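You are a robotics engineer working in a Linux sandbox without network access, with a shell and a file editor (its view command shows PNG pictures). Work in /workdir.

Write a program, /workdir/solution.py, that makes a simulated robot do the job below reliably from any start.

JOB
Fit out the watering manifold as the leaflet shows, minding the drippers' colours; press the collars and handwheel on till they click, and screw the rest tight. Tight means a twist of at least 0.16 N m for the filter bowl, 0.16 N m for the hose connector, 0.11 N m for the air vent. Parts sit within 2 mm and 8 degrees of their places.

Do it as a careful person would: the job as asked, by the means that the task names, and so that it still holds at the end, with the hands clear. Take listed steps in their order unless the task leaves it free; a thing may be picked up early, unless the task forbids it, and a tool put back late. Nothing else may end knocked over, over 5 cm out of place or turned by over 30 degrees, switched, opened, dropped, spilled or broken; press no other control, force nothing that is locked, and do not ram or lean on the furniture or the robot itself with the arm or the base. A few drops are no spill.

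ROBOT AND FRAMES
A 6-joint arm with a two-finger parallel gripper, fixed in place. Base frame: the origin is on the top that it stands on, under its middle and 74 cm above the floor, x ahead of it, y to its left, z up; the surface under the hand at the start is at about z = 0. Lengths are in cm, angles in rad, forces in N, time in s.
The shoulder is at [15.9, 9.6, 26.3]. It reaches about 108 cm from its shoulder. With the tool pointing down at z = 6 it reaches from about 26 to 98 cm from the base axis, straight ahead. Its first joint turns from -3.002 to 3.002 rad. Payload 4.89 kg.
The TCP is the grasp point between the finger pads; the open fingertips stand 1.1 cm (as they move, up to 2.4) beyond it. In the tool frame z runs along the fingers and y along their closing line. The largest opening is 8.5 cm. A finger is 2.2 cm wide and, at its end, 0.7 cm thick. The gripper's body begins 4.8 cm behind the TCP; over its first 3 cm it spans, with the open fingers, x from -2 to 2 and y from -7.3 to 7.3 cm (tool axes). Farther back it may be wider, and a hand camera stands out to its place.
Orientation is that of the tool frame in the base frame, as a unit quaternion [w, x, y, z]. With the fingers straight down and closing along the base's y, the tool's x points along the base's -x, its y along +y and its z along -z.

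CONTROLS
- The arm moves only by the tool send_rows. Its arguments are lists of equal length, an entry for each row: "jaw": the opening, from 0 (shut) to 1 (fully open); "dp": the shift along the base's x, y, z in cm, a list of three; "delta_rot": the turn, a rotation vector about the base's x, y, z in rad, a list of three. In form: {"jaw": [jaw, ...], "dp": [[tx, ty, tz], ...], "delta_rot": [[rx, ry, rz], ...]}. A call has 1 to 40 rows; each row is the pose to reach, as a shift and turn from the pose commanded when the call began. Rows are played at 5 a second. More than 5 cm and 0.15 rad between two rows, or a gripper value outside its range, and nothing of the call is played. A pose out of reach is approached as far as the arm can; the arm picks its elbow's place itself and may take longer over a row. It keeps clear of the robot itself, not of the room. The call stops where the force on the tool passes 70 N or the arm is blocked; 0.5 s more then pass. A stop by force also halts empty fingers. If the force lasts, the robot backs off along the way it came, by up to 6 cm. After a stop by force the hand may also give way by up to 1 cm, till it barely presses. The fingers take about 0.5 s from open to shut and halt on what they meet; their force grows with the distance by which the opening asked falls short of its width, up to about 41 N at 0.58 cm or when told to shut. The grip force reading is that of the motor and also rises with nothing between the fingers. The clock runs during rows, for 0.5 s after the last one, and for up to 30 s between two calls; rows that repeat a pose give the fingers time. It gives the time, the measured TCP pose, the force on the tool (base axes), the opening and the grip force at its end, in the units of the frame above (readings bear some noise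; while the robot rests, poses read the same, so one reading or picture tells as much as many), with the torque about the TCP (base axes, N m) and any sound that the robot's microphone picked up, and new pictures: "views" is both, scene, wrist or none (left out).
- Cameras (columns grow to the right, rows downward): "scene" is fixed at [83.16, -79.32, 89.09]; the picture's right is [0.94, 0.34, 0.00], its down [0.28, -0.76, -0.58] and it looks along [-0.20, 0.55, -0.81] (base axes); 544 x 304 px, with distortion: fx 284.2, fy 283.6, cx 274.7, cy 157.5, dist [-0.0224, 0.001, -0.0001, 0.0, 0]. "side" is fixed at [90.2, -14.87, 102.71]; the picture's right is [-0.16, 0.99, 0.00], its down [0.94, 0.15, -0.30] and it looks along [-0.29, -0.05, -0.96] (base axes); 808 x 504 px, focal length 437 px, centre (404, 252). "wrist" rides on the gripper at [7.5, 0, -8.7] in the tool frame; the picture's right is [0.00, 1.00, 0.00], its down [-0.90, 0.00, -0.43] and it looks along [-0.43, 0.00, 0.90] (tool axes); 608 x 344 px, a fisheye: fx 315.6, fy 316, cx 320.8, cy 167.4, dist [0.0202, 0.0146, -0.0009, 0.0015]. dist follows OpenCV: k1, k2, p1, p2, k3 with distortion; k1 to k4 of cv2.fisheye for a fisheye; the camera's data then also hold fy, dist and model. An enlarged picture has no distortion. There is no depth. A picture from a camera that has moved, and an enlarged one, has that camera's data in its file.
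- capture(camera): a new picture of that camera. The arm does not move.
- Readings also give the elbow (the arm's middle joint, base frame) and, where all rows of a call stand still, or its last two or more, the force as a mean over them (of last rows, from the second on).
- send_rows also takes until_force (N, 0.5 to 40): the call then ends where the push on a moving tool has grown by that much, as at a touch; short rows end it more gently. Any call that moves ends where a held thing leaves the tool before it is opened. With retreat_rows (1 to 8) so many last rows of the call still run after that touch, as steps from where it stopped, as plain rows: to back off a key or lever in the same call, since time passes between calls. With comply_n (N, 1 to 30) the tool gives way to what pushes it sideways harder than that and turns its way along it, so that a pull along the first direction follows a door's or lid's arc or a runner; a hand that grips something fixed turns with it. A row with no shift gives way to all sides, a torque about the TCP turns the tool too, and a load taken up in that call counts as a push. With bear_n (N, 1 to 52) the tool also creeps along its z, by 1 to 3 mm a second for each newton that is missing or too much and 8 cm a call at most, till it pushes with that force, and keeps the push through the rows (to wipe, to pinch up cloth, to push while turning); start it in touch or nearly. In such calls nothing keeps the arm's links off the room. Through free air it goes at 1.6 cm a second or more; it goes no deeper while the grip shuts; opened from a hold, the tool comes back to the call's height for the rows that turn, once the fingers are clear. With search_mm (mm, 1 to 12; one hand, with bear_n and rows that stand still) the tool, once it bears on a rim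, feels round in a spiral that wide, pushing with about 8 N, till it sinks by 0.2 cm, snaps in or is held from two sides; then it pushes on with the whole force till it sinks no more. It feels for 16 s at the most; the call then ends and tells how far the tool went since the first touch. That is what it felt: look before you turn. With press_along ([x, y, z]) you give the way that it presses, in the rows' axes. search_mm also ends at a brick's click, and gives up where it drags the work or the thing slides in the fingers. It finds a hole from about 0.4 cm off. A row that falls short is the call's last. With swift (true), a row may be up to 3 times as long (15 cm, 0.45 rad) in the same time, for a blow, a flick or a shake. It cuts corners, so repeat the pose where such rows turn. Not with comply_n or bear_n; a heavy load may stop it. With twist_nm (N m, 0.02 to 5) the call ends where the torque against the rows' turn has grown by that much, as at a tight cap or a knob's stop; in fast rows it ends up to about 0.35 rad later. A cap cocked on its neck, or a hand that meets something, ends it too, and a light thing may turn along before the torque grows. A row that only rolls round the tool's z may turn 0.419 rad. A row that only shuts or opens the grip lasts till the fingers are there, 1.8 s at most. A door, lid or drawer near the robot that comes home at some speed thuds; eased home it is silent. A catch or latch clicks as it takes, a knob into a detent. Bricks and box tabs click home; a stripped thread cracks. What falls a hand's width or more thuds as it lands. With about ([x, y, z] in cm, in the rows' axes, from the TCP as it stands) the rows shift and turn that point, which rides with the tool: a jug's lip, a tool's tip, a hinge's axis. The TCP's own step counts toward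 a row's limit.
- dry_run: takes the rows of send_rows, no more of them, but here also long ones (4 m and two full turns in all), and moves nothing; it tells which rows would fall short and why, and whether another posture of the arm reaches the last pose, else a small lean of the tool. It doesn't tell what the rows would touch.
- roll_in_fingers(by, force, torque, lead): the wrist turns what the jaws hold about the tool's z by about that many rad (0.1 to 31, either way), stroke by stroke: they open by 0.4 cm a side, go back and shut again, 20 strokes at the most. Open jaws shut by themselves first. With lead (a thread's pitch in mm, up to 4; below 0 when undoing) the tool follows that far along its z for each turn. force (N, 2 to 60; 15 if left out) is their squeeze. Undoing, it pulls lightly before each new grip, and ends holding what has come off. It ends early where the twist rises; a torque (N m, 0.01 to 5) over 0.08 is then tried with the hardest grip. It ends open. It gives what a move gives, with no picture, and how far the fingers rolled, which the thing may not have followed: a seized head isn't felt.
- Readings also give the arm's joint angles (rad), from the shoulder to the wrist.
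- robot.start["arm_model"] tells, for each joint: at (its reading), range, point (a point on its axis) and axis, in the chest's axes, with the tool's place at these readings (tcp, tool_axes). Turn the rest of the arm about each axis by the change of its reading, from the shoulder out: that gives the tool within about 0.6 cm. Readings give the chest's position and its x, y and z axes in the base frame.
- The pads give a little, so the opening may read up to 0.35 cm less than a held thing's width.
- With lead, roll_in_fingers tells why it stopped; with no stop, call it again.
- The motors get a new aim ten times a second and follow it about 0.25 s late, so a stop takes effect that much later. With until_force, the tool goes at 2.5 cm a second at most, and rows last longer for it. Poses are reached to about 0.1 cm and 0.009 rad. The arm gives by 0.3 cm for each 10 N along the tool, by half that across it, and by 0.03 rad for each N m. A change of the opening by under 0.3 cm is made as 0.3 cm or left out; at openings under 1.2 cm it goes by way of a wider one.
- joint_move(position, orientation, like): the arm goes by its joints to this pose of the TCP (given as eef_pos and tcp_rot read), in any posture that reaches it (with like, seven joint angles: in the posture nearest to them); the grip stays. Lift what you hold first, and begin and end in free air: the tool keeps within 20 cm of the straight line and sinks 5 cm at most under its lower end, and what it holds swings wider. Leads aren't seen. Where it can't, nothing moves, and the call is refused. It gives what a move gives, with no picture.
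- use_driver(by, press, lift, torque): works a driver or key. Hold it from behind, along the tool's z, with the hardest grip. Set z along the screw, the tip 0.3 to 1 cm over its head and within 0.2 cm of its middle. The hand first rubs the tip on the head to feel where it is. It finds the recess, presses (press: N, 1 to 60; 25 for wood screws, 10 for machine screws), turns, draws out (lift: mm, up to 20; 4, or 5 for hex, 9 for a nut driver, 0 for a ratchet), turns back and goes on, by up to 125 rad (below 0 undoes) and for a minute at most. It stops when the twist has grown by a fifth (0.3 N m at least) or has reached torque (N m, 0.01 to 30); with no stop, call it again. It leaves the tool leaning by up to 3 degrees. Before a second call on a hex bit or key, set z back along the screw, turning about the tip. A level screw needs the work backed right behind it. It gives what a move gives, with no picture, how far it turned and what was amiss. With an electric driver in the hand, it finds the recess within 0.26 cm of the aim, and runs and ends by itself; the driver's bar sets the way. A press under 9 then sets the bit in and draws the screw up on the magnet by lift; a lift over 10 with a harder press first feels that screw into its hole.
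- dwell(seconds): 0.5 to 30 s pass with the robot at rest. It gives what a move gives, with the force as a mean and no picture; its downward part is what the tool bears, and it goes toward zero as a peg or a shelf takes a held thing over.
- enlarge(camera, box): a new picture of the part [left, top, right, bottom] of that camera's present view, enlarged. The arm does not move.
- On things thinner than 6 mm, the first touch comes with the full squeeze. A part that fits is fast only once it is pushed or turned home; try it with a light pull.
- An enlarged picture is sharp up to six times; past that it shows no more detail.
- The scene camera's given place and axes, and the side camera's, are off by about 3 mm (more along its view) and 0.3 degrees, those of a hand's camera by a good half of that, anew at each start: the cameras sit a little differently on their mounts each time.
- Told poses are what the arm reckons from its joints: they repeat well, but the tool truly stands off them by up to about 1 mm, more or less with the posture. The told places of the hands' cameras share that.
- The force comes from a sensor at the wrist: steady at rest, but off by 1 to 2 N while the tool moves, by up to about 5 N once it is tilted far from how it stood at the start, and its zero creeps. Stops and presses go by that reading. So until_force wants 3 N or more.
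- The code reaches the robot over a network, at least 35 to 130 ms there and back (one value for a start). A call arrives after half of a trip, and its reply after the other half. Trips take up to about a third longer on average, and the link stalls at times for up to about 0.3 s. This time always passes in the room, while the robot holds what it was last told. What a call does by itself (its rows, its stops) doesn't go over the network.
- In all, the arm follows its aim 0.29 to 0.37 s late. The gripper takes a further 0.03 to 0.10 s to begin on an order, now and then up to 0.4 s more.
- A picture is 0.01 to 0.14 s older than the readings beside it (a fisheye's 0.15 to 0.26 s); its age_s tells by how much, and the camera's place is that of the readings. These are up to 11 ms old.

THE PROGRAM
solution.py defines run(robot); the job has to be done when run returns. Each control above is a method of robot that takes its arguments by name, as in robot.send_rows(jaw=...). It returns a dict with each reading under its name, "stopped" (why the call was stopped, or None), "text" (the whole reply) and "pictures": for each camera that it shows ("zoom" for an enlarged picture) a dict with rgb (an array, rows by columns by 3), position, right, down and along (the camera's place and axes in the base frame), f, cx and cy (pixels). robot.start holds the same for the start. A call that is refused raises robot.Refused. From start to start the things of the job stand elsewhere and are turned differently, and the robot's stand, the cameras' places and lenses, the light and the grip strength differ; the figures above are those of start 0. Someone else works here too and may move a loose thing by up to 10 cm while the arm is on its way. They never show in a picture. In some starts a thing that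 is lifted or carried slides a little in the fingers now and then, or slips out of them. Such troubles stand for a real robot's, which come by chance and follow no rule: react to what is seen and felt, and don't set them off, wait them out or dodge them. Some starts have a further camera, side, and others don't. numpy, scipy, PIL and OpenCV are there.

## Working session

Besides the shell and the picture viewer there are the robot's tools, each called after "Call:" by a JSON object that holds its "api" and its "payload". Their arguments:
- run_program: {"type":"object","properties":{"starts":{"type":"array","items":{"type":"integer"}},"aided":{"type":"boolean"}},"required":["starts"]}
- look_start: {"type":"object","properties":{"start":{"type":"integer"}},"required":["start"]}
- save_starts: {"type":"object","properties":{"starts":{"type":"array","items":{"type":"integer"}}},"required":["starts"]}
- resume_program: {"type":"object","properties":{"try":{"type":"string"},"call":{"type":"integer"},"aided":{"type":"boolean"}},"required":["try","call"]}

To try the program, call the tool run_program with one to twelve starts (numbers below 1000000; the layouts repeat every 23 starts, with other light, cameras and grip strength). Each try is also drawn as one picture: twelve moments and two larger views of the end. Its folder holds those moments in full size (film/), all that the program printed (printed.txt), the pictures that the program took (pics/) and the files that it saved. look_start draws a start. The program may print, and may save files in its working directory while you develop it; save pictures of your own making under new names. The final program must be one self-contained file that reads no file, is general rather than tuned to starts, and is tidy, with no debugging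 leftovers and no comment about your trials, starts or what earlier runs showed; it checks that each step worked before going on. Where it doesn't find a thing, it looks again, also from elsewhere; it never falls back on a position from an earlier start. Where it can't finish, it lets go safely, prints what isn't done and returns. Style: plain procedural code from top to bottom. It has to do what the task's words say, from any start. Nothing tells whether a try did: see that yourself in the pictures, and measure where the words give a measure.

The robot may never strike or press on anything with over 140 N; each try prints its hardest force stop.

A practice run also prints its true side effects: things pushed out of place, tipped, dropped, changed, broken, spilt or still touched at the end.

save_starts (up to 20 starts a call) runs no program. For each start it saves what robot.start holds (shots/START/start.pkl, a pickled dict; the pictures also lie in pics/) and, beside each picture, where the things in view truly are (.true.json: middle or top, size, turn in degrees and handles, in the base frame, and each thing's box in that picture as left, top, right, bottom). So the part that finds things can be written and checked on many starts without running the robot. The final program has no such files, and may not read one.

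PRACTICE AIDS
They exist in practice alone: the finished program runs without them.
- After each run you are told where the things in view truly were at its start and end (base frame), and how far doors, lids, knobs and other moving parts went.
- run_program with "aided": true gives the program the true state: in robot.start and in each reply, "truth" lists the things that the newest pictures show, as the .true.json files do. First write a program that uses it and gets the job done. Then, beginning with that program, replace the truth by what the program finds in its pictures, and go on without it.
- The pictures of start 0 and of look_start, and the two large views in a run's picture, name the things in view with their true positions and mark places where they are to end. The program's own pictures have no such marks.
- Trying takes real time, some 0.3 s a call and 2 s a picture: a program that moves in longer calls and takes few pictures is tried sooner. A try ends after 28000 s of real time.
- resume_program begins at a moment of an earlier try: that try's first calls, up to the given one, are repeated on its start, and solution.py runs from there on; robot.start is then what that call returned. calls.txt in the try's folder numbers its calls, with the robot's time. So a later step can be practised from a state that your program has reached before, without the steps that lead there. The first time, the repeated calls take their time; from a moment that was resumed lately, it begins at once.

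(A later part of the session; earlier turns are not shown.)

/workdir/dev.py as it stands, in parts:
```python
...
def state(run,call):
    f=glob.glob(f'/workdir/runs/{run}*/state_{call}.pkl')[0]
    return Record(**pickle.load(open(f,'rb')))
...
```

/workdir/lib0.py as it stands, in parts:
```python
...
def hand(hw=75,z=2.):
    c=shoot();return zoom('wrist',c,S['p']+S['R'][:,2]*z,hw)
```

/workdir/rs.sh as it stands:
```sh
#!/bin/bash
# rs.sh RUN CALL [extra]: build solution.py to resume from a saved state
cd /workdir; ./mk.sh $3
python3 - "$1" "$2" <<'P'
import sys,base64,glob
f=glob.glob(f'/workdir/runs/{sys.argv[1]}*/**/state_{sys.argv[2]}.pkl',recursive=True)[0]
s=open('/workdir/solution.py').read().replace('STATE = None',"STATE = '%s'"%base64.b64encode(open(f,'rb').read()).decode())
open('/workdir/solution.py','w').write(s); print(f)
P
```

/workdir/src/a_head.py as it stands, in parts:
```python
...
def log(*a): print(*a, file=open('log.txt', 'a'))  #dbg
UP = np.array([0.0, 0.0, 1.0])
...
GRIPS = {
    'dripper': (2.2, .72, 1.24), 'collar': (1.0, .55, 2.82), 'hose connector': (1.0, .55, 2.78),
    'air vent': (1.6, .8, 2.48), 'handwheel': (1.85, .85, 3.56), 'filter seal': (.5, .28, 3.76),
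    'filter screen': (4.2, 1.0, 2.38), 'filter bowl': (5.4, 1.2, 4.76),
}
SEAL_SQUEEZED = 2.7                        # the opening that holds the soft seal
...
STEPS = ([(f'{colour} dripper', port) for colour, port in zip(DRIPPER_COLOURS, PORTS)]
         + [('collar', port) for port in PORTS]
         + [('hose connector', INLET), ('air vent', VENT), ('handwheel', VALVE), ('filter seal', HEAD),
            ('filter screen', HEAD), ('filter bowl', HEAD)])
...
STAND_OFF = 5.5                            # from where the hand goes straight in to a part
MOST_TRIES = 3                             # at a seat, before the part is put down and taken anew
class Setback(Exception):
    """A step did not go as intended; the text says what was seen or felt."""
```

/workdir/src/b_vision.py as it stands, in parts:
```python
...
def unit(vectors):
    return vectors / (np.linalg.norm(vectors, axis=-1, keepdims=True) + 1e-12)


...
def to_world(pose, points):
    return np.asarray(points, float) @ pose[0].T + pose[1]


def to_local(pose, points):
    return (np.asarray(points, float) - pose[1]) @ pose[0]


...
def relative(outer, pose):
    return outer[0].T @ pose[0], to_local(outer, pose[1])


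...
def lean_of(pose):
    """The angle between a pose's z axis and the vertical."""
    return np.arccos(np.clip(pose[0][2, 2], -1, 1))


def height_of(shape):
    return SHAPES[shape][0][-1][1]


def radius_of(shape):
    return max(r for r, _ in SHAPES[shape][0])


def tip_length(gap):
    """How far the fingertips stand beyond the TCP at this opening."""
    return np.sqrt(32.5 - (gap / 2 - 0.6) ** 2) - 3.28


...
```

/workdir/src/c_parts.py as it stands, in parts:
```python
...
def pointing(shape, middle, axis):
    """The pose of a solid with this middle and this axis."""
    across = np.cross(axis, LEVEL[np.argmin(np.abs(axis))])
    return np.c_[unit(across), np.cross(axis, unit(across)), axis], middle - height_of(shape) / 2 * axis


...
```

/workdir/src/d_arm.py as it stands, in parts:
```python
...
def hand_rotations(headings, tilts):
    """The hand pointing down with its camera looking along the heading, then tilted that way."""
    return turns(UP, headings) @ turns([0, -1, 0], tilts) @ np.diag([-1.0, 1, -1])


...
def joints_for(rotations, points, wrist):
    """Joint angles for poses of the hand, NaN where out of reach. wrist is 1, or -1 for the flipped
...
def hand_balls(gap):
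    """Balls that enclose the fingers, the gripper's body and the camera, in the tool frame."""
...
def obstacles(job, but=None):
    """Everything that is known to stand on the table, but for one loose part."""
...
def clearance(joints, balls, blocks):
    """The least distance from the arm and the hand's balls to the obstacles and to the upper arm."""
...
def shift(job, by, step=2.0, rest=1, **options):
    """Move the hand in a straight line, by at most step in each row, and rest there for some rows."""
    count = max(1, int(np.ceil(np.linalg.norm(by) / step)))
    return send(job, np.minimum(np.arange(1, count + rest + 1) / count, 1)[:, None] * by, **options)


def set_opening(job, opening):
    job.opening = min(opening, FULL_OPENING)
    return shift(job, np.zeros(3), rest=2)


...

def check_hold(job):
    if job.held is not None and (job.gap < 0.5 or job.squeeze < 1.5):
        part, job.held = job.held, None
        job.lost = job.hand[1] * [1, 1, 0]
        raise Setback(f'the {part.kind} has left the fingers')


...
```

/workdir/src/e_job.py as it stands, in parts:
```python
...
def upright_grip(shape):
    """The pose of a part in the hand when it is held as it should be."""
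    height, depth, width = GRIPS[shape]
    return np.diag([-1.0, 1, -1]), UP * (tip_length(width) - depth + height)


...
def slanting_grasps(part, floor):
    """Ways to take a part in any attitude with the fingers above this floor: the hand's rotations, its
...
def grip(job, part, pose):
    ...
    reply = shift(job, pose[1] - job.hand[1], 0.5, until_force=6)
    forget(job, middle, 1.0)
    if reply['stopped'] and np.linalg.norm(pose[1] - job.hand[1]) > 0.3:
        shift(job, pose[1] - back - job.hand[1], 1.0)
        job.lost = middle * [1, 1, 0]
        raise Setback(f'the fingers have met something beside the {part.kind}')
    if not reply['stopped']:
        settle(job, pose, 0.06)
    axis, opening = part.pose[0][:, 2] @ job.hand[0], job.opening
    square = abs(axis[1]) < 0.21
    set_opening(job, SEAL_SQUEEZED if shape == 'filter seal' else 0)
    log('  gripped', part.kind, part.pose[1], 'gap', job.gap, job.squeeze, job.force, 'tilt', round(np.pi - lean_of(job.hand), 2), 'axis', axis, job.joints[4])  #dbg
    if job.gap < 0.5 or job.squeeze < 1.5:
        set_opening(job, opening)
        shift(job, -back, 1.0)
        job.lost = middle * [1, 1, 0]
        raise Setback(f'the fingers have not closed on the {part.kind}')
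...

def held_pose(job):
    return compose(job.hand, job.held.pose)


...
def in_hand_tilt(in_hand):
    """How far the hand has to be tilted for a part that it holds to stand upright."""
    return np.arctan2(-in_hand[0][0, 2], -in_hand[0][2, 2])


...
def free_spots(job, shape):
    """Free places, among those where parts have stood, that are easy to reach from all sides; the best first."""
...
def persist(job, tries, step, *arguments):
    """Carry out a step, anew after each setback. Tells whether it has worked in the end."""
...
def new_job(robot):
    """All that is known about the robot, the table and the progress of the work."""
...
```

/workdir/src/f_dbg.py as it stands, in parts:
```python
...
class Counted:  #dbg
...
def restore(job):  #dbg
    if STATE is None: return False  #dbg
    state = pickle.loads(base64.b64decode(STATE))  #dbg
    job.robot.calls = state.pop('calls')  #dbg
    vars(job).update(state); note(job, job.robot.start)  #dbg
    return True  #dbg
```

View /workdir/runs/030_start466/film.png

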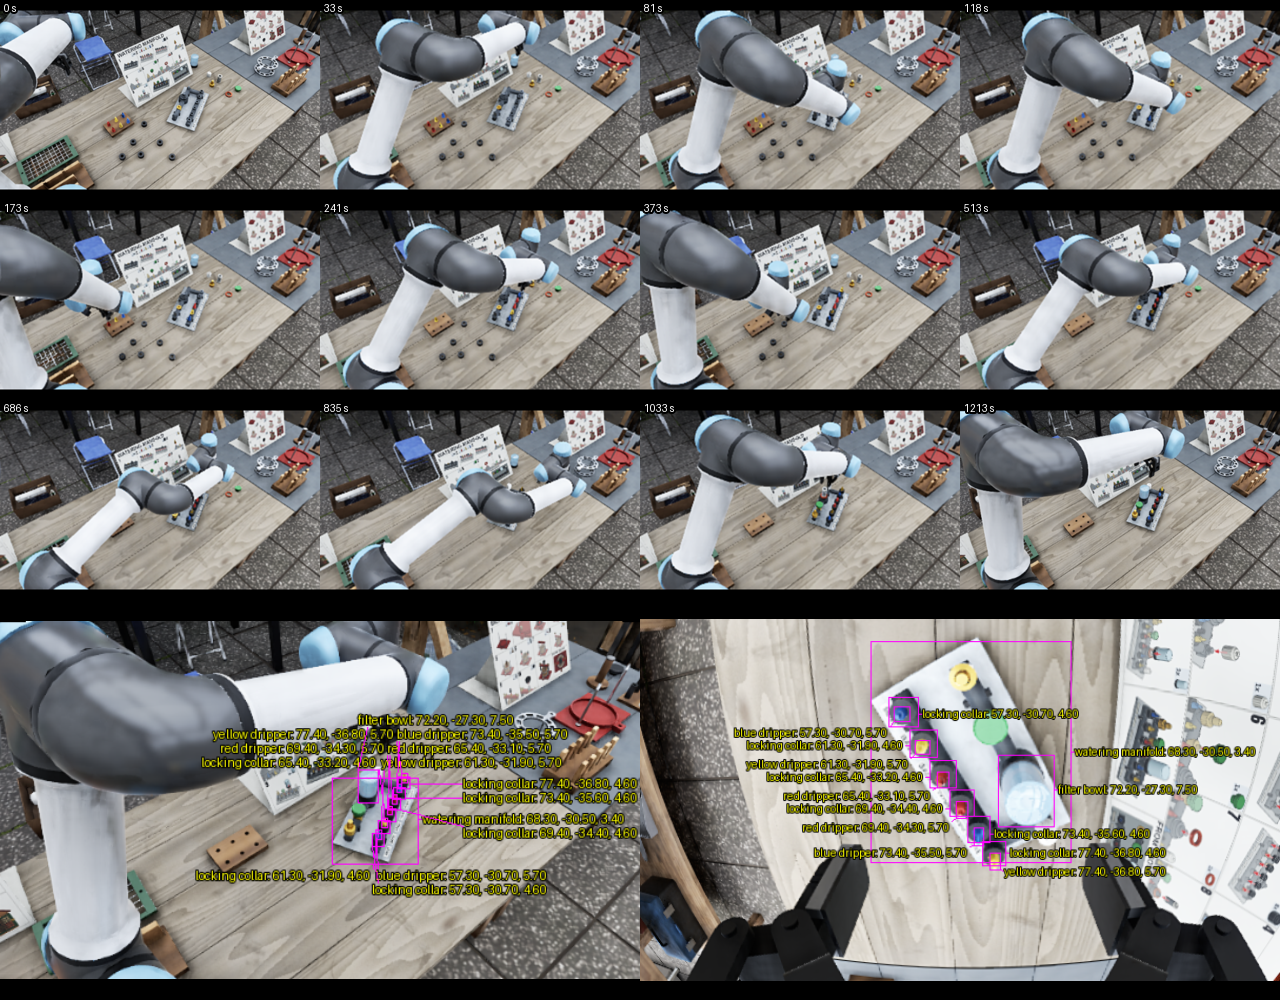

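```bash
cd /workdir && python3 - <<'E'
p='src/e_job.py'; s=open(p).read()
a=s.index("    axis, opening = part.pose[0][:, 2] @ job.hand[0], job.opening"); b=s.index('def held_pose(job):')
s=s[:a]+'''    in_hand, opening = relative(job.hand, part.pose), job.opening
    set_opening(job, SEAL_SQUEEZED if shape == 'filter seal' else 0)
    log('  gripped', part.kind, part.pose[1], 'gap', job.gap, job.squeeze, job.force, 'tilt', round(np.pi - lean_of(job.hand), 2), 'axis', in_hand[0][:, 2], job.joints[4])  #dbg
    if not is_holding(job):
        set_opening(job, opening)
        shift(job, -back, 1.0)
        job.lost = middle * [1, 1, 0]
        raise Setback(f'the fingers have not closed on the {part.kind}')
    shift(job, 2.2 * UP, 0.8)
    job.held = as_held(job, part, in_hand, opening)
    log('  lifted', job.gap, job.held.pose[1], round(in_hand_tilt(job.held.pose), 2), job.held.square, job.held.tries)  #dbg
    check_hold(job)


def as_held(job, part, in_hand, opening):
    """How a part lies in the fingers once they have closed on it and, as a rule, turned it square to them."""
    shape, axis, attitude = part.shape, in_hand[0][:, 2], job.hand[0]
    square = abs(axis[1]) < 0.21
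    if square or (abs(axis[1]) < 0.75 and job.gap < 2 * radius_of(shape)):
        level = to_local(in_hand, (tip_length(job.gap) - 0.8) * UP)[2]
        pivot, axis = to_world(in_hand, level * UP) * [1, 0, 1], unit(axis * [1, 0, 1])
        in_hand = pointing(shape, pivot + (height_of(shape) / 2 - level) * axis, axis)
        attitude = attitude if square or lean_of(part.pose) > 0.1 else hand_rotations(0, in_hand_tilt(in_hand))
    as_usual = shape == 'dripper' or np.linalg.norm(in_hand[1] - upright_grip(shape)[1]) < 0.25
    good = square and as_usual and (shape == 'filter seal' or abs(job.gap - GRIPS[shape][2] + 0.1) < 0.3)
    return Record(kind=part.kind, shape=shape, pose=in_hand, square=square, attitude=attitude,
                  release=GRIPS[shape][2] + 0.9 if good else opening, tries=0 if good else MOST_TRIES)


'''+s[b:]
open(p,'w').write(s)
p='src/d_arm.py'; s=open(p).read()
s=s.replace('''def check_hold(job):
    if job.held is not None and (job.gap < 0.5 or job.squeeze < 1.5):''','''def is_holding(job):
    return job.gap > 0.5 and job.squeeze > 1.5


def check_hold(job):
    if job.held is not None and not is_holding(job):''')
open(p,'w').write(s)
E
cat > exp/one.py <<'E'


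def run(robot):
    robot = Counted(robot)
    job = new_job(robot)
    restore(job)
    print(persist(job, 3, fit_part, *STEPS[len(job.fitted)]))
E
./rs.sh 028_start463 187 exp/one.py
```

```text
1897 solution.py
/workdir/runs/028_start463/state_187.pkl
```

Call:
{"api": "resume_program", "payload": {"try": "028_start463", "call": 187}}

```text
start 463: the program ran to its end; ended at 1529 s after 848 calls; force stops 0; side effects: dm dripper2 is still touched; picture: runs/031_start463/film.png
truly, at the start (base frame, cm): watering manifold middle [69.1, -26.9, 3.4], turned -26.0 degrees; blue dripper middle [48.6, 1.1, 2.7], turned -68.0 degrees; yellow dripper middle [47.0, 5.0, 2.7], turned -68.0 degrees; red dripper middle [45.5, 8.9, 2.7], turned -68.0 degrees; red dripper middle [49.6, 10.6, 2.7], turned -68.0 degrees; blue dripper middle [52.7, 2.8, 2.7], turned -68.0 degrees; yellow dripper middle [51.1, 6.7, 2.7], turned -68.0 degrees; filter seal middle [79.5, -46.4, 0.4], turned -32.0 degrees; filter screen middle [87.8, -35.5, 2.5], turned -35.0 degrees; locking collar middle [31.7, -9.1, 0.8], turned -12.0 degrees; locking collar middle [40.9, -25.3, 0.8], turned -31.0 degrees; locking collar middle [50.3, -17.5, 0.8], turned -29.0 degrees; locking collar middle [38.3, -1.9, 0.8], turned -46.0 degrees; locking collar middle [45.0, -3.5, 0.8], turned -43.0 degrees; locking collar middle [53.6, -7.3, 0.8], turned -66.0 degrees; filter bowl middle [98.9, -33.1, 3.9], turned -50.0 degrees
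truly, at the end (base frame, cm): watering manifold middle [69.1, -26.9, 3.4], turned -26.0 degrees; blue dripper middle [58.1, -25.4, 5.7], turned -94.0 degrees; yellow dripper middle [63.0, -42.1, 2.9], turned -164.0 degrees; red dripper middle [69.5, -30.8, 5.7], turned -94.0 degrees; red dripper middle [65.7, -29.0, 5.7], turned -109.0 degrees; blue dripper middle [73.3, -32.7, 5.7], turned -94.0 degrees; yellow dripper middle [61.9, -27.2, 5.7], turned -94.0 degrees; filter seal middle [79.5, -46.4, 0.4], turned -32.0 degrees; filter screen middle [87.8, -35.5, 2.5], turned -35.0 degrees; locking collar middle [31.7, -9.1, 0.8], turned -12.0 degrees; locking collar middle [40.9, -25.3, 0.8], turned -31.0 degrees; locking collar middle [50.3, -17.5, 0.8], turned -29.0 degrees; locking collar middle [38.3, -1.9, 0.8], turned -46.0 degrees; locking collar middle [45.0, -3.5, 0.8], turned -43.0 degrees; locking collar middle [53.6, -7.3, 0.8], turned -66.0 degrees; filter bowl middle [98.9, -33.1, 3.9], turned -50.0 degrees
Setback: the yellow dripper has left the fingers.
Setback: the yellow dripper cannot be taken upright.
Setback: the yellow dripper cannot be taken upright.
False
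```

```bash
cd /workdir && cut -c1-220 runs/031_start463/log.txt | head -70
```

```text
      stopped stopped in row 9: the held thing left the tool; the commanded pose is now the measured one 242.5 [ 65.71 -10.43  13.05]
      stopped stopped in row 9: the held thing left the tool; the commanded pose is now the measured one 242.5 [ 65.71 -10.43  13.05]
== 5 ('fit_part', 'yellow dripper') call 187 t 242.5
  suspect [68.22 -9.66  1.4 ] 0.93
  examined yellow dripper [ 69.582 -10.093   0.763] lean 1.68 0.77 [-6.883 15.248  0.763]
  approach 15.9 2.9
  again 0.78 0.5 [ 0.013  0.046 -0.   ] False
  gripped yellow dripper [67.765 -9.031  0.996] gap 1.66 40.0 [-0.89  1.7   0.12] tilt 0.32 axis [-0.908  0.004  0.42 ] 1.618
  lifted 1.66 [1.959 0.    1.258] 2.0 True 3
  set down [ 61.951 -40.152   0.914] lean 1.57 tilt 0.43 low 0.06 9.0
  examined yellow dripper [ 63.036 -42.093   0.745] lean 1.7 0.77 [  1.178 -16.404   0.745]
  approach 13.0 2.9
  again 0.81 0.51 [-0.016 -0.028  0.   ] False
  gripped yellow dripper [ 61.969 -40.318   1.02 ] gap 1.25 39.9 [-0.54 -0.69  0.07] tilt 0.16 axis [-1.     0.001 -0.028] 1.541
  lifted 1.25 [ 2.51  -0.     2.105] 1.54 True 0
  set down [ 61.96  -40.207   0.909] lean 1.58 tilt 0.03 low 0.04 9.0
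  examined yellow dripper [ 63.078 -42.042   0.741] lean 1.71 0.85 [  1.193 -16.34    0.741]
  approach 13.0 2.9
  again 0.81 0.53 [ 0.032 -0.035  0.   ] False
  gripped yellow dripper [ 62.062 -40.273   1.024] gap 1.22 39.6 [-0.55 -0.82  0.29] tilt 0.16 axis [-1.     0.002 -0.023] 1.545
  lifted 1.22 [ 2.596 -0.     2.06 ] 1.55 True 0
  set down [ 61.948 -40.197   0.903] lean 1.57 tilt 0.02 low 0.05 9.0
  examined yellow dripper [ 63.076 -42.115   0.751] lean 1.7 0.74 [  1.223 -16.407   0.751]
  approach 13.0 2.9
  again 0.83 0.52 [ 0.033 -0.056  0.   ] False
  gripped yellow dripper [ 62.069 -40.359   1.012] gap 1.22 39.3 [-0.52 -0.52  0.19] tilt 0.16 axis [-0.999  0.001 -0.036] 1.536
  lifted 1.22 [2.472 0.    2.08 ] 1.53 True 0
  set down [ 61.938 -40.247   0.884] lean 1.57 tilt 0.04 low 0.02 9.0
  examined yellow dripper [ 63.068 -42.057   0.752] lean 1.69 0.83 [  1.191 -16.358   0.752]
  approach 13.0 2.9
  again 0.82 0.49 [ 0.036 -0.037  0.   ] False
  gripped yellow dripper [ 62.057 -40.287   1.012] gap 1.25 39.8 [-0.42 -0.74  0.14] tilt 0.16 axis [-0.999  0.005 -0.034] 1.536
  lifted 1.25 [2.562 0.    2.158] 1.54 True 0
  set down [ 61.964 -40.218   0.86 ] lean 1.57 tilt 0.03 low 0.0 9.0
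  examined yellow dripper [ 63.127 -42.161   0.746] lean 1.7 0.83 [  1.289 -16.425   0.746]
  approach 13.0 2.9
  again 0.83 0.55 [ 0.01  -0.029  0.   ] False
  gripped yellow dripper [ 62.082 -40.389   1.018] gap 1.25 39.9 [-0.2  -0.55 -0.02] tilt 0.16 axis [-1.    -0.008 -0.026] 1.545
  lifted 1.22 [2.584 0.    2.128] 1.54 True 0
      stopped stopped in row 3: the held thing left the tool; the commanded pose is now the measured one 540.7 [ 63.26 -42.5    5.88]
SETBACK the yellow dripper has left the fingers 387
== 5 ('fit_part', 'yellow dripper') call 387 t 540.7
  suspect [ 64.76 -44.5    1.4 ] 0.87
  examined yellow dripper [ 65.154 -45.756   0.751] lean 1.69 0.78 [  4.68  -18.777   0.751]
  approach 13.0 2.9
  again 0.77 0.51 [ 0.04  -0.063  0.   ] False
  gripped yellow dripper [ 64.148 -44.01    1.012] gap 1.25 39.4 [-0.19 -0.69  0.19] tilt 0.16 axis [-0.999  0.005 -0.04 ] 1.543
  lifted 1.25 [ 2.512 -0.     2.178] 1.53 True 0
  set down [ 61.954 -40.186   0.791] lean 1.57 tilt 0.04 low -0.07 9.0
  examined yellow dripper [ 63.073 -42.034   0.756] lean 1.69 0.76 [  1.185 -16.335   0.756]
  approach 13.0 2.9
  again 0.82 0.53 [-0.001 -0.019  0.   ] False
  gripped yellow dripper [ 62.034 -40.239   1.006] gap 1.25 39.8 [-0.46 -0.79 -0.08] tilt 0.16 axis [-0.999 -0.004 -0.041] 1.538
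  lifted 1.25 [2.504 0.    2.2  ] 1.53 True 0
  set down [ 61.934 -40.209   0.899] lean 1.57 tilt 0.04 low 0.04 9.0
  examined yellow dripper [ 63.053 -42.125   0.744] lean 1.7 0.72 [  1.206 -16.426   0.744]
  approach 13.0 2.9
  again 0.8 0.52 [-0.001 -0.026  0.   ] False
  gripped yellow dripper [ 62.028 -40.332   1.021] gap 1.25 40.0 [ 0.26 -0.46 -0.62] tilt 0.16 axis [-1.     0.002 -0.028] 1.536
  lifted 1.25 [ 2.569 -0.     2.216] 1.54 True 0
  set down [ 61.987 -40.171   0.858] lean 1.58 tilt 0.04 low -0.01 9.0
  examined yellow dripper [ 63.114 -42.112   0.746] lean 1.7 0.82 [  1.255 -16.387   0.746]
  approach 13.0 2.9
  again 0.81 0.49 [ 0.03  -0.045  0.   ] False
  gripped yellow dripper [ 62.107 -40.346   1.019] gap 1.25 39.8 [ 0.01 -0.63 -0.38] tilt 0.16 axis [-0.999 -0.007 -0.034] 1.545
  lifted 1.25 [2.529 0.    2.165] 1.54 True 0
  set down [ 61.981 -40.119   0.889] lean 1.57 tilt 0.03 low 0.03 9.0
  examined yellow dripper [ 63.084 -41.986   0.749] lean 1.7 0.83 [  1.174 -16.287   0.749]
  approach 13.0 2.9
  again 0.79 0.53 [ 0.024 -0.052  0.   ] False
```

```bash
cd /workdir && cat > t26.py <<'E'
from dev import *
job=state('031_start463',387)
place=np.array([63.,-42,0])
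print(free_spots(job,'dripper')[:12])
h=np.linspace(-np.pi,np.pi,24,endpoint=False)
for t in (0.8,0.96):
  rot=hand_rotations(h,t)
  stops = place + UP - np.array([[2.5 + STAND_OFF], [2.5]]) * rot[:, None, :, 2]
  for w in (1,-1):
    J=joints_for(np.repeat(rot[:,None],2,1),stops,w)
    ok=np.isfinite(J).all((1,2))
    c=np.full(24,np.nan); c[ok]=clearance(J[ok],hand_balls(5),obstacles(job)).min(1)
    print(t,w,c.round(1))
part=Record(shape='dripper',kind='x',pose=pointing('dripper',np.array([50,-20,.75]),unit(np.array([-1,0,-.12]))))
r,p,c=slanting_grasps(part,0)
for k in np.argsort(c)[:8]: print(c[k],np.pi-lean_of((r[k],0)),part.pose[0][:,2]@r[k],relative((r[k],p[k]),part.pose)[1])
E
python3 t26.py
```

```text
[[ 63. -42.  -0.]
 [ 42. -15.  -0.]
 [ 60. -36.  -0.]
 [ 42. -12.  -0.]
 [ 45. -12.   0.]
 [ 60.  -9.   0.]
 [ 66. -39.   0.]
 [ 39. -15.  -0.]
 [ 66. -12.   0.]
 [ 45. -21.  -0.]
 [ 48. -12.   0.]
 [ 48.  -9.  -0.]]
0.8 1 [ nan -0.3 -2.7 -3.  -2.7 -2.7 -3.  -2.2  0.3  0.5  0.5  0.5  0.5  0.5  0.5  0.5  0.5  0.5  0.5  nan  nan  nan  nan  nan]
0.8 -1 [ nan  nan  nan  nan  nan -2.7 -3.  -2.2  0.3  nan  0.5  0.5  0.5  0.5  nan  nan  nan  nan  nan  nan  nan  nan  nan  nan]
0.96 1 [ nan  nan -3.7 -2.8 -3.1 -2.6 -3.5 -3.  -2.  -1.1 -1.1 -1.1 -1.1 -1.1 -1.1 -1.1 -1.1 -1.1  nan  nan  nan  nan  nan  nan]
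0.96 -1 [ nan  nan  nan  nan  nan -2.6 -3.5 -3.   nan  nan -1.1 -1.1 -1.1 -1.1  nan  nan  nan  nan  nan  nan  nan  nan  nan  nan]
12.965795758439825 0.16000000000000014 [ 0.999  0.    -0.041] [-2.524  0.     2.152]
12.965795758439826 0.16000000000000014 [-0.999  0.    -0.041] [ 2.524 -0.     2.152]
13.254635758441413 0.6399999999999997 [-0.868  0.    -0.497] [ 0.48  -0.     2.569]
13.254635758441413 0.6399999999999997 [ 0.868  0.    -0.497] [-0.48   0.     2.569]
13.486812539845944 0.16000000000000014 [-0.995 -0.087 -0.04 ] [2.514 0.182 2.151]
13.486812539845946 0.16000000000000014 [-0.995  0.087 -0.04 ] [ 2.514 -0.182  2.151]
13.486812539845946 0.16000000000000014 [ 0.995 -0.087 -0.04 ] [-2.514  0.182  2.151]
13.486812539845946 0.16000000000000014 [ 0.995  0.087 -0.04 ] [-2.514 -0.182  2.151]
```

```bash
cd /workdir && wc -l src/*.py && cat src/a_head.py && cat mk.sh rs.sh exp/one.py
```

```text
  120 src/a_head.py
  437 src/b_vision.py
  198 src/c_parts.py
  407 src/d_arm.py
  708 src/e_job.py
   20 src/f_dbg.py
 1890 total
"""Fit out the watering manifold in the order that its leaflet shows.

Lengths are in cm, angles in rad, forces in N. A pose is a pair (rotation matrix, origin). Every
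part is a solid of revolution, which is found by its colour and then measured by fitting its
outline to the edges in a picture of the hand's camera.
"""
from types import SimpleNamespace as Record

import cv2
import numpy as np

np.set_printoptions(precision=3, suppress=True, linewidth=200)  #dbg
def log(*a): print(*a, file=open('log.txt', 'a'))  #dbg
UP = np.array([0.0, 0.0, 1.0])
LEVEL = np.eye(3)

# ---------------------------------------------------------------------------------------------
# The kit

# Profiles as (radius, height) from the foot upward: the outside, then the bore.
SHAPES = {
    'dripper': ([(.45, 0), (.45, 1.0), (.86, 1.02), (.86, 1.28), (.62, 1.3), (.62, 2.9), (.46, 3.11),
                 (.24, 3.11), (.24, 3.52), (.34, 3.61), (.2, 4.21)], []),
    'collar': ([(1.41, 0), (1.41, 1.6)], [(1.11, 0), (1.11, 1.3), (.69, 1.3), (.69, 1.6)]),
    'hose connector': ([(1.4, 0), (1.4, 1.6), (.8, 1.7), (.8, 2.4), (.65, 2.42), (.65, 2.74),
                        (.8, 2.8), (.61, 4.01)], [(1.0, 0), (1.0, 1.2), (0, 1.2)]),
    'air vent': ([(1.26, 0), (1.26, 2.4), (1.01, 2.8), (.4, 2.9), (.4, 3.3)], [(.7, 0), (.7, 1.2), (0, 1.2)]),
    'handwheel': ([(1.1, 0), (1.1, 1.4), (1.8, 1.4), (1.8, 2.3), (1.6, 2.51)], [(.45, 0), (.45, 1.2), (0, 1.2)]),
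    'filter seal': ([(1.9, 0), (1.9, .8)], [(1.38, 0), (1.26, .12), (1.26, .68), (1.38, .8)]),
    'filter screen': ([(1.21, 0), (1.21, .8), (1.16, .8), (1.16, 4.2), (1.21, 4.2), (1.21, 5.0)],
                      [(.86, 0), (.75, .11), (.75, 4.89), (.86, 5.0)]),
    'filter bowl': ([(2.59, 0), (2.59, 1.6), (2.4, 1.62), (2.41, 7.29), (2.2, 7.75)], [(2.1, 0), (2.1, 7), (0, 7)]),
    'port': ([(1.04, 3.4), (1.04, 4.42), (.94, 4.58)], [(.5, 3.4), (.5, 4.48), (.61, 4.58)]),
    'inlet': ([(1.3, 3.0), (1.3, 3.7), (.9, 3.7), (.83, 5.0)], []),
    'valve': ([(1.29, 3.0), (1.29, 3.98), (1.21, 4.08), (.4, 4.1), (.4, 5.16), (.3, 5.26)], []),
    'head': ([(2.61, 3.0), (2.61, 3.45), (2.0, 3.5), (2.0, 4.65), (1.18, 4.7), (1.18, 5.25), (.7, 5.35),
              (.7, 6.6), (.55, 6.77)], []),
    'vent stub': ([(1.0, 3.3), (1.0, 3.75), (.62, 3.78), (.53, 4.85)], []),
    'pipe': ([(1.2, 0), (1.2, 8.3)], []),
}
# The corners of each profile that show as an edge.
RIMS = {
    'dripper': [0, 2, 3, 4, 5, 6, 9, 10], 'collar': [0, 1, 2, 4, 5], 'hose connector': [0, 1, 2, 6, 7, 8],
    'air vent': [0, 1, 2, 3, 4, 5], 'handwheel': [0, 2, 3, 4, 5], 'filter seal': [0, 1, 3, 4, 5],
    'filter screen': [0, 1, 4, 5, 7, 8], 'filter bowl': [0, 1, 2, 3, 4, 5], 'port': [1, 2, 4], 'inlet': [1, 3],
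    'valve': [1, 4, 5], 'head': [1, 2, 3, 4, 5, 6, 7, 8], 'vent stub': [1, 3],
}
REVERSIBLE = ('filter seal', 'filter screen')

# The manifold's frame: x runs along its ports from MINT to OLIVE, y away from the labels.
PORTS = [(-10.5 + 4.2 * k, -3.4) for k in range(6)]
INLET, VALVE, HEAD, VENT = (-10.5, 4.0), (-4.6, 4.0), (2.8, 4.22), (10.5, 4.01)
FITTINGS = [('port', at) for at in PORTS] + [('inlet', INLET), ('valve', VALVE), ('head', HEAD),
                                             ('vent stub', VENT)]
PIPES = [((-12.45 + 8.3 * k, -3.4), 0) for k in range(3)] + [((x, 4), 0) for x in (-11.7, -4, 3.4)] + [((10.5, -3.8), 1)]
CLIPS = [(-8.4, -3.4), (8.4, -3.4), (-7.35, 4), (7.35, 4)]
BOARD = (13.45, 7.35, 1.1)                 # half length, half width and height of its base
LEAFLET = (21.0, 29.7, 0.52, 0.8)          # half width, length, lean and height of the lower edge

RACK = (0.6, 1.6, 3.4)                     # height of a dripper's foot and of the top, radius around a hole

# For each kind of part: its shape, how many there are, and its colour against the table's wood: the
# hue in degrees (None for grey), how far that may be off, its strength, least and greatest brightness.
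KINDS = {
    'blue dripper': ('dripper', 2, (231, 30, 50, -170, 30)),
    'yellow dripper': ('dripper', 2, (84, 25, 45, -120, 50)),
    'red dripper': ('dripper', 2, (0, 20, 55, -170, 30)),
    'collar': ('collar', 6, (None, 0, 0, -400, -8)),
    'hose connector': ('hose connector', 1, (72, 30, 30, -140, 60)),
    'air vent': ('air vent', 1, (None, 0, 0, -45, 120)),
    'handwheel': ('handwheel', 1, (153, 35, 22, -140, 60)),
    'filter seal': ('filter seal', 1, (21, 19, 28, -130, 40)),
    'filter screen': ('filter screen', 1, (None, 0, 0, -90, 120)),
    'filter bowl': ('filter bowl', 1, (224, 35, 15, -70, 90)),
}
SURE = 0.6                                 # the merit of a close view's fit from which a part counts as found
DRIPPER_COLOURS = ['blue', 'yellow', 'red', 'red', 'blue', 'yellow']       # from MINT to OLIVE

# How each shape is held: the height of the middle of the grip, how far the fingertips reach below
# that, and the width there.
GRIPS = {
    'dripper': (2.2, .72, 1.24), 'collar': (1.0, .55, 2.82), 'hose connector': (1.0, .55, 2.78),
    'air vent': (1.6, .8, 2.48), 'handwheel': (1.85, .85, 3.56), 'filter seal': (.5, .28, 3.76),
    'filter screen': (4.2, 1.0, 2.38), 'filter bowl': (5.4, 1.2, 4.76),
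}
SEAL_SQUEEZED = 2.7                        # the opening that holds the soft seal
# For each shape, heights of its foot: at home, where it comes to rest before it is made fast, on
# the last rim that it could catch on, and when it just passes over its seat.
SEATS = {
    'dripper': (3.6, 3.6, 4.6, 4.6), 'collar': (3.8, 3.92, 4.6, 7.8), 'hose connector': (3.8, 4.42, 5.0, 5.0),
    'air vent': (3.8, 4.42, 4.9, 4.9), 'handwheel': (4.0, 4.12, 5.3, 5.3), 'filter seal': (4.8, 5.1, 5.4, 6.8),
    'filter screen': (5.4, 5.4, 6.8, 6.8), 'filter bowl': (3.6, 4.25, 4.8, 10.4),
}
# For each shape that is pressed home: the forces to try, and the opening that sets the fingertips on its top.
PRESSING = {
    'dripper': ((20,), 0), 'collar': ((16, 24, 32), 1.7), 'handwheel': ((16, 24, 32), 1.5),
    'filter seal': ((16, 26), 2.7), 'filter screen': ((20,), 1.5),
}
SNAPPING = ('collar', 'handwheel')
TIGHT = {'hose connector': 0.16, 'air vent': 0.11, 'filter bowl': 0.16}      # N m
STEPS = ([(f'{colour} dripper', port) for colour, port in zip(DRIPPER_COLOURS, PORTS)]
         + [('collar', port) for port in PORTS]
         + [('hose connector', INLET), ('air vent', VENT), ('handwheel', VALVE), ('filter seal', HEAD),
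            ('filter screen', HEAD), ('filter bowl', HEAD)])

# ---------------------------------------------------------------------------------------------
# The robot, with all joints at zero

JOINT_POINTS = np.array([[6, 0, 26.3], [6, 13.8, 26.3], [6, .7, 68.8], [6, .7, 108], [6, 13.4, 108], [16, 23.4, 108]])
JOINT_AXES = np.array([[0, 0, 1], [0, 1, 0], [0, 1, 0], [0, -1, 0], [-1, 0, 0], [0, 1, 0]], float)
JOINT_LIMITS = np.array([[-2.9, -1.6, 0.4, -1.11, -2.9, -2.95], [2.9, 1.9, 2.74, 4.7, 2.9, 2.95]])
TOOL_AT_ZERO = (np.array([[-1, 0, 0], [0, 0, 1], [0, 1, 0]], float), np.array([16, 37.6, 108]))
CAMERA_AT = np.array([7.48, 0.09, -8.77])
FULL_OPENING = 8.5
STAND_OFF = 5.5                            # from where the hand goes straight in to a part
MOST_TRIES = 3                             # at a seat, before the part is put down and taken anew


class Setback(Exception):
    """A step did not go as intended; the text says what was seen or felt."""
#!/bin/bash
cd /workdir; cat src/[a-y]_*.py "$@" > solution.py; python3 -c "import solution" && wc -l solution.py
#!/bin/bash
# rs.sh RUN CALL [extra]: build solution.py to resume from a saved state
cd /workdir; ./mk.sh $3
python3 - "$1" "$2" <<'P'
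import sys,base64,glob
f=glob.glob(f'/workdir/runs/{sys.argv[1]}*/**/state_{sys.argv[2]}.pkl',recursive=True)[0]
s=open('/workdir/solution.py').read().replace('STATE = None',"STATE = '%s'"%base64.b64encode(open(f,'rb').read()).decode())
open('/workdir/solution.py','w').write(s); print(f)
P


def run(robot):
    robot = Counted(robot)
    job = new_job(robot)
    restore(job)
    print(persist(job, 3, fit_part, *STEPS[len(job.fitted)]))
```

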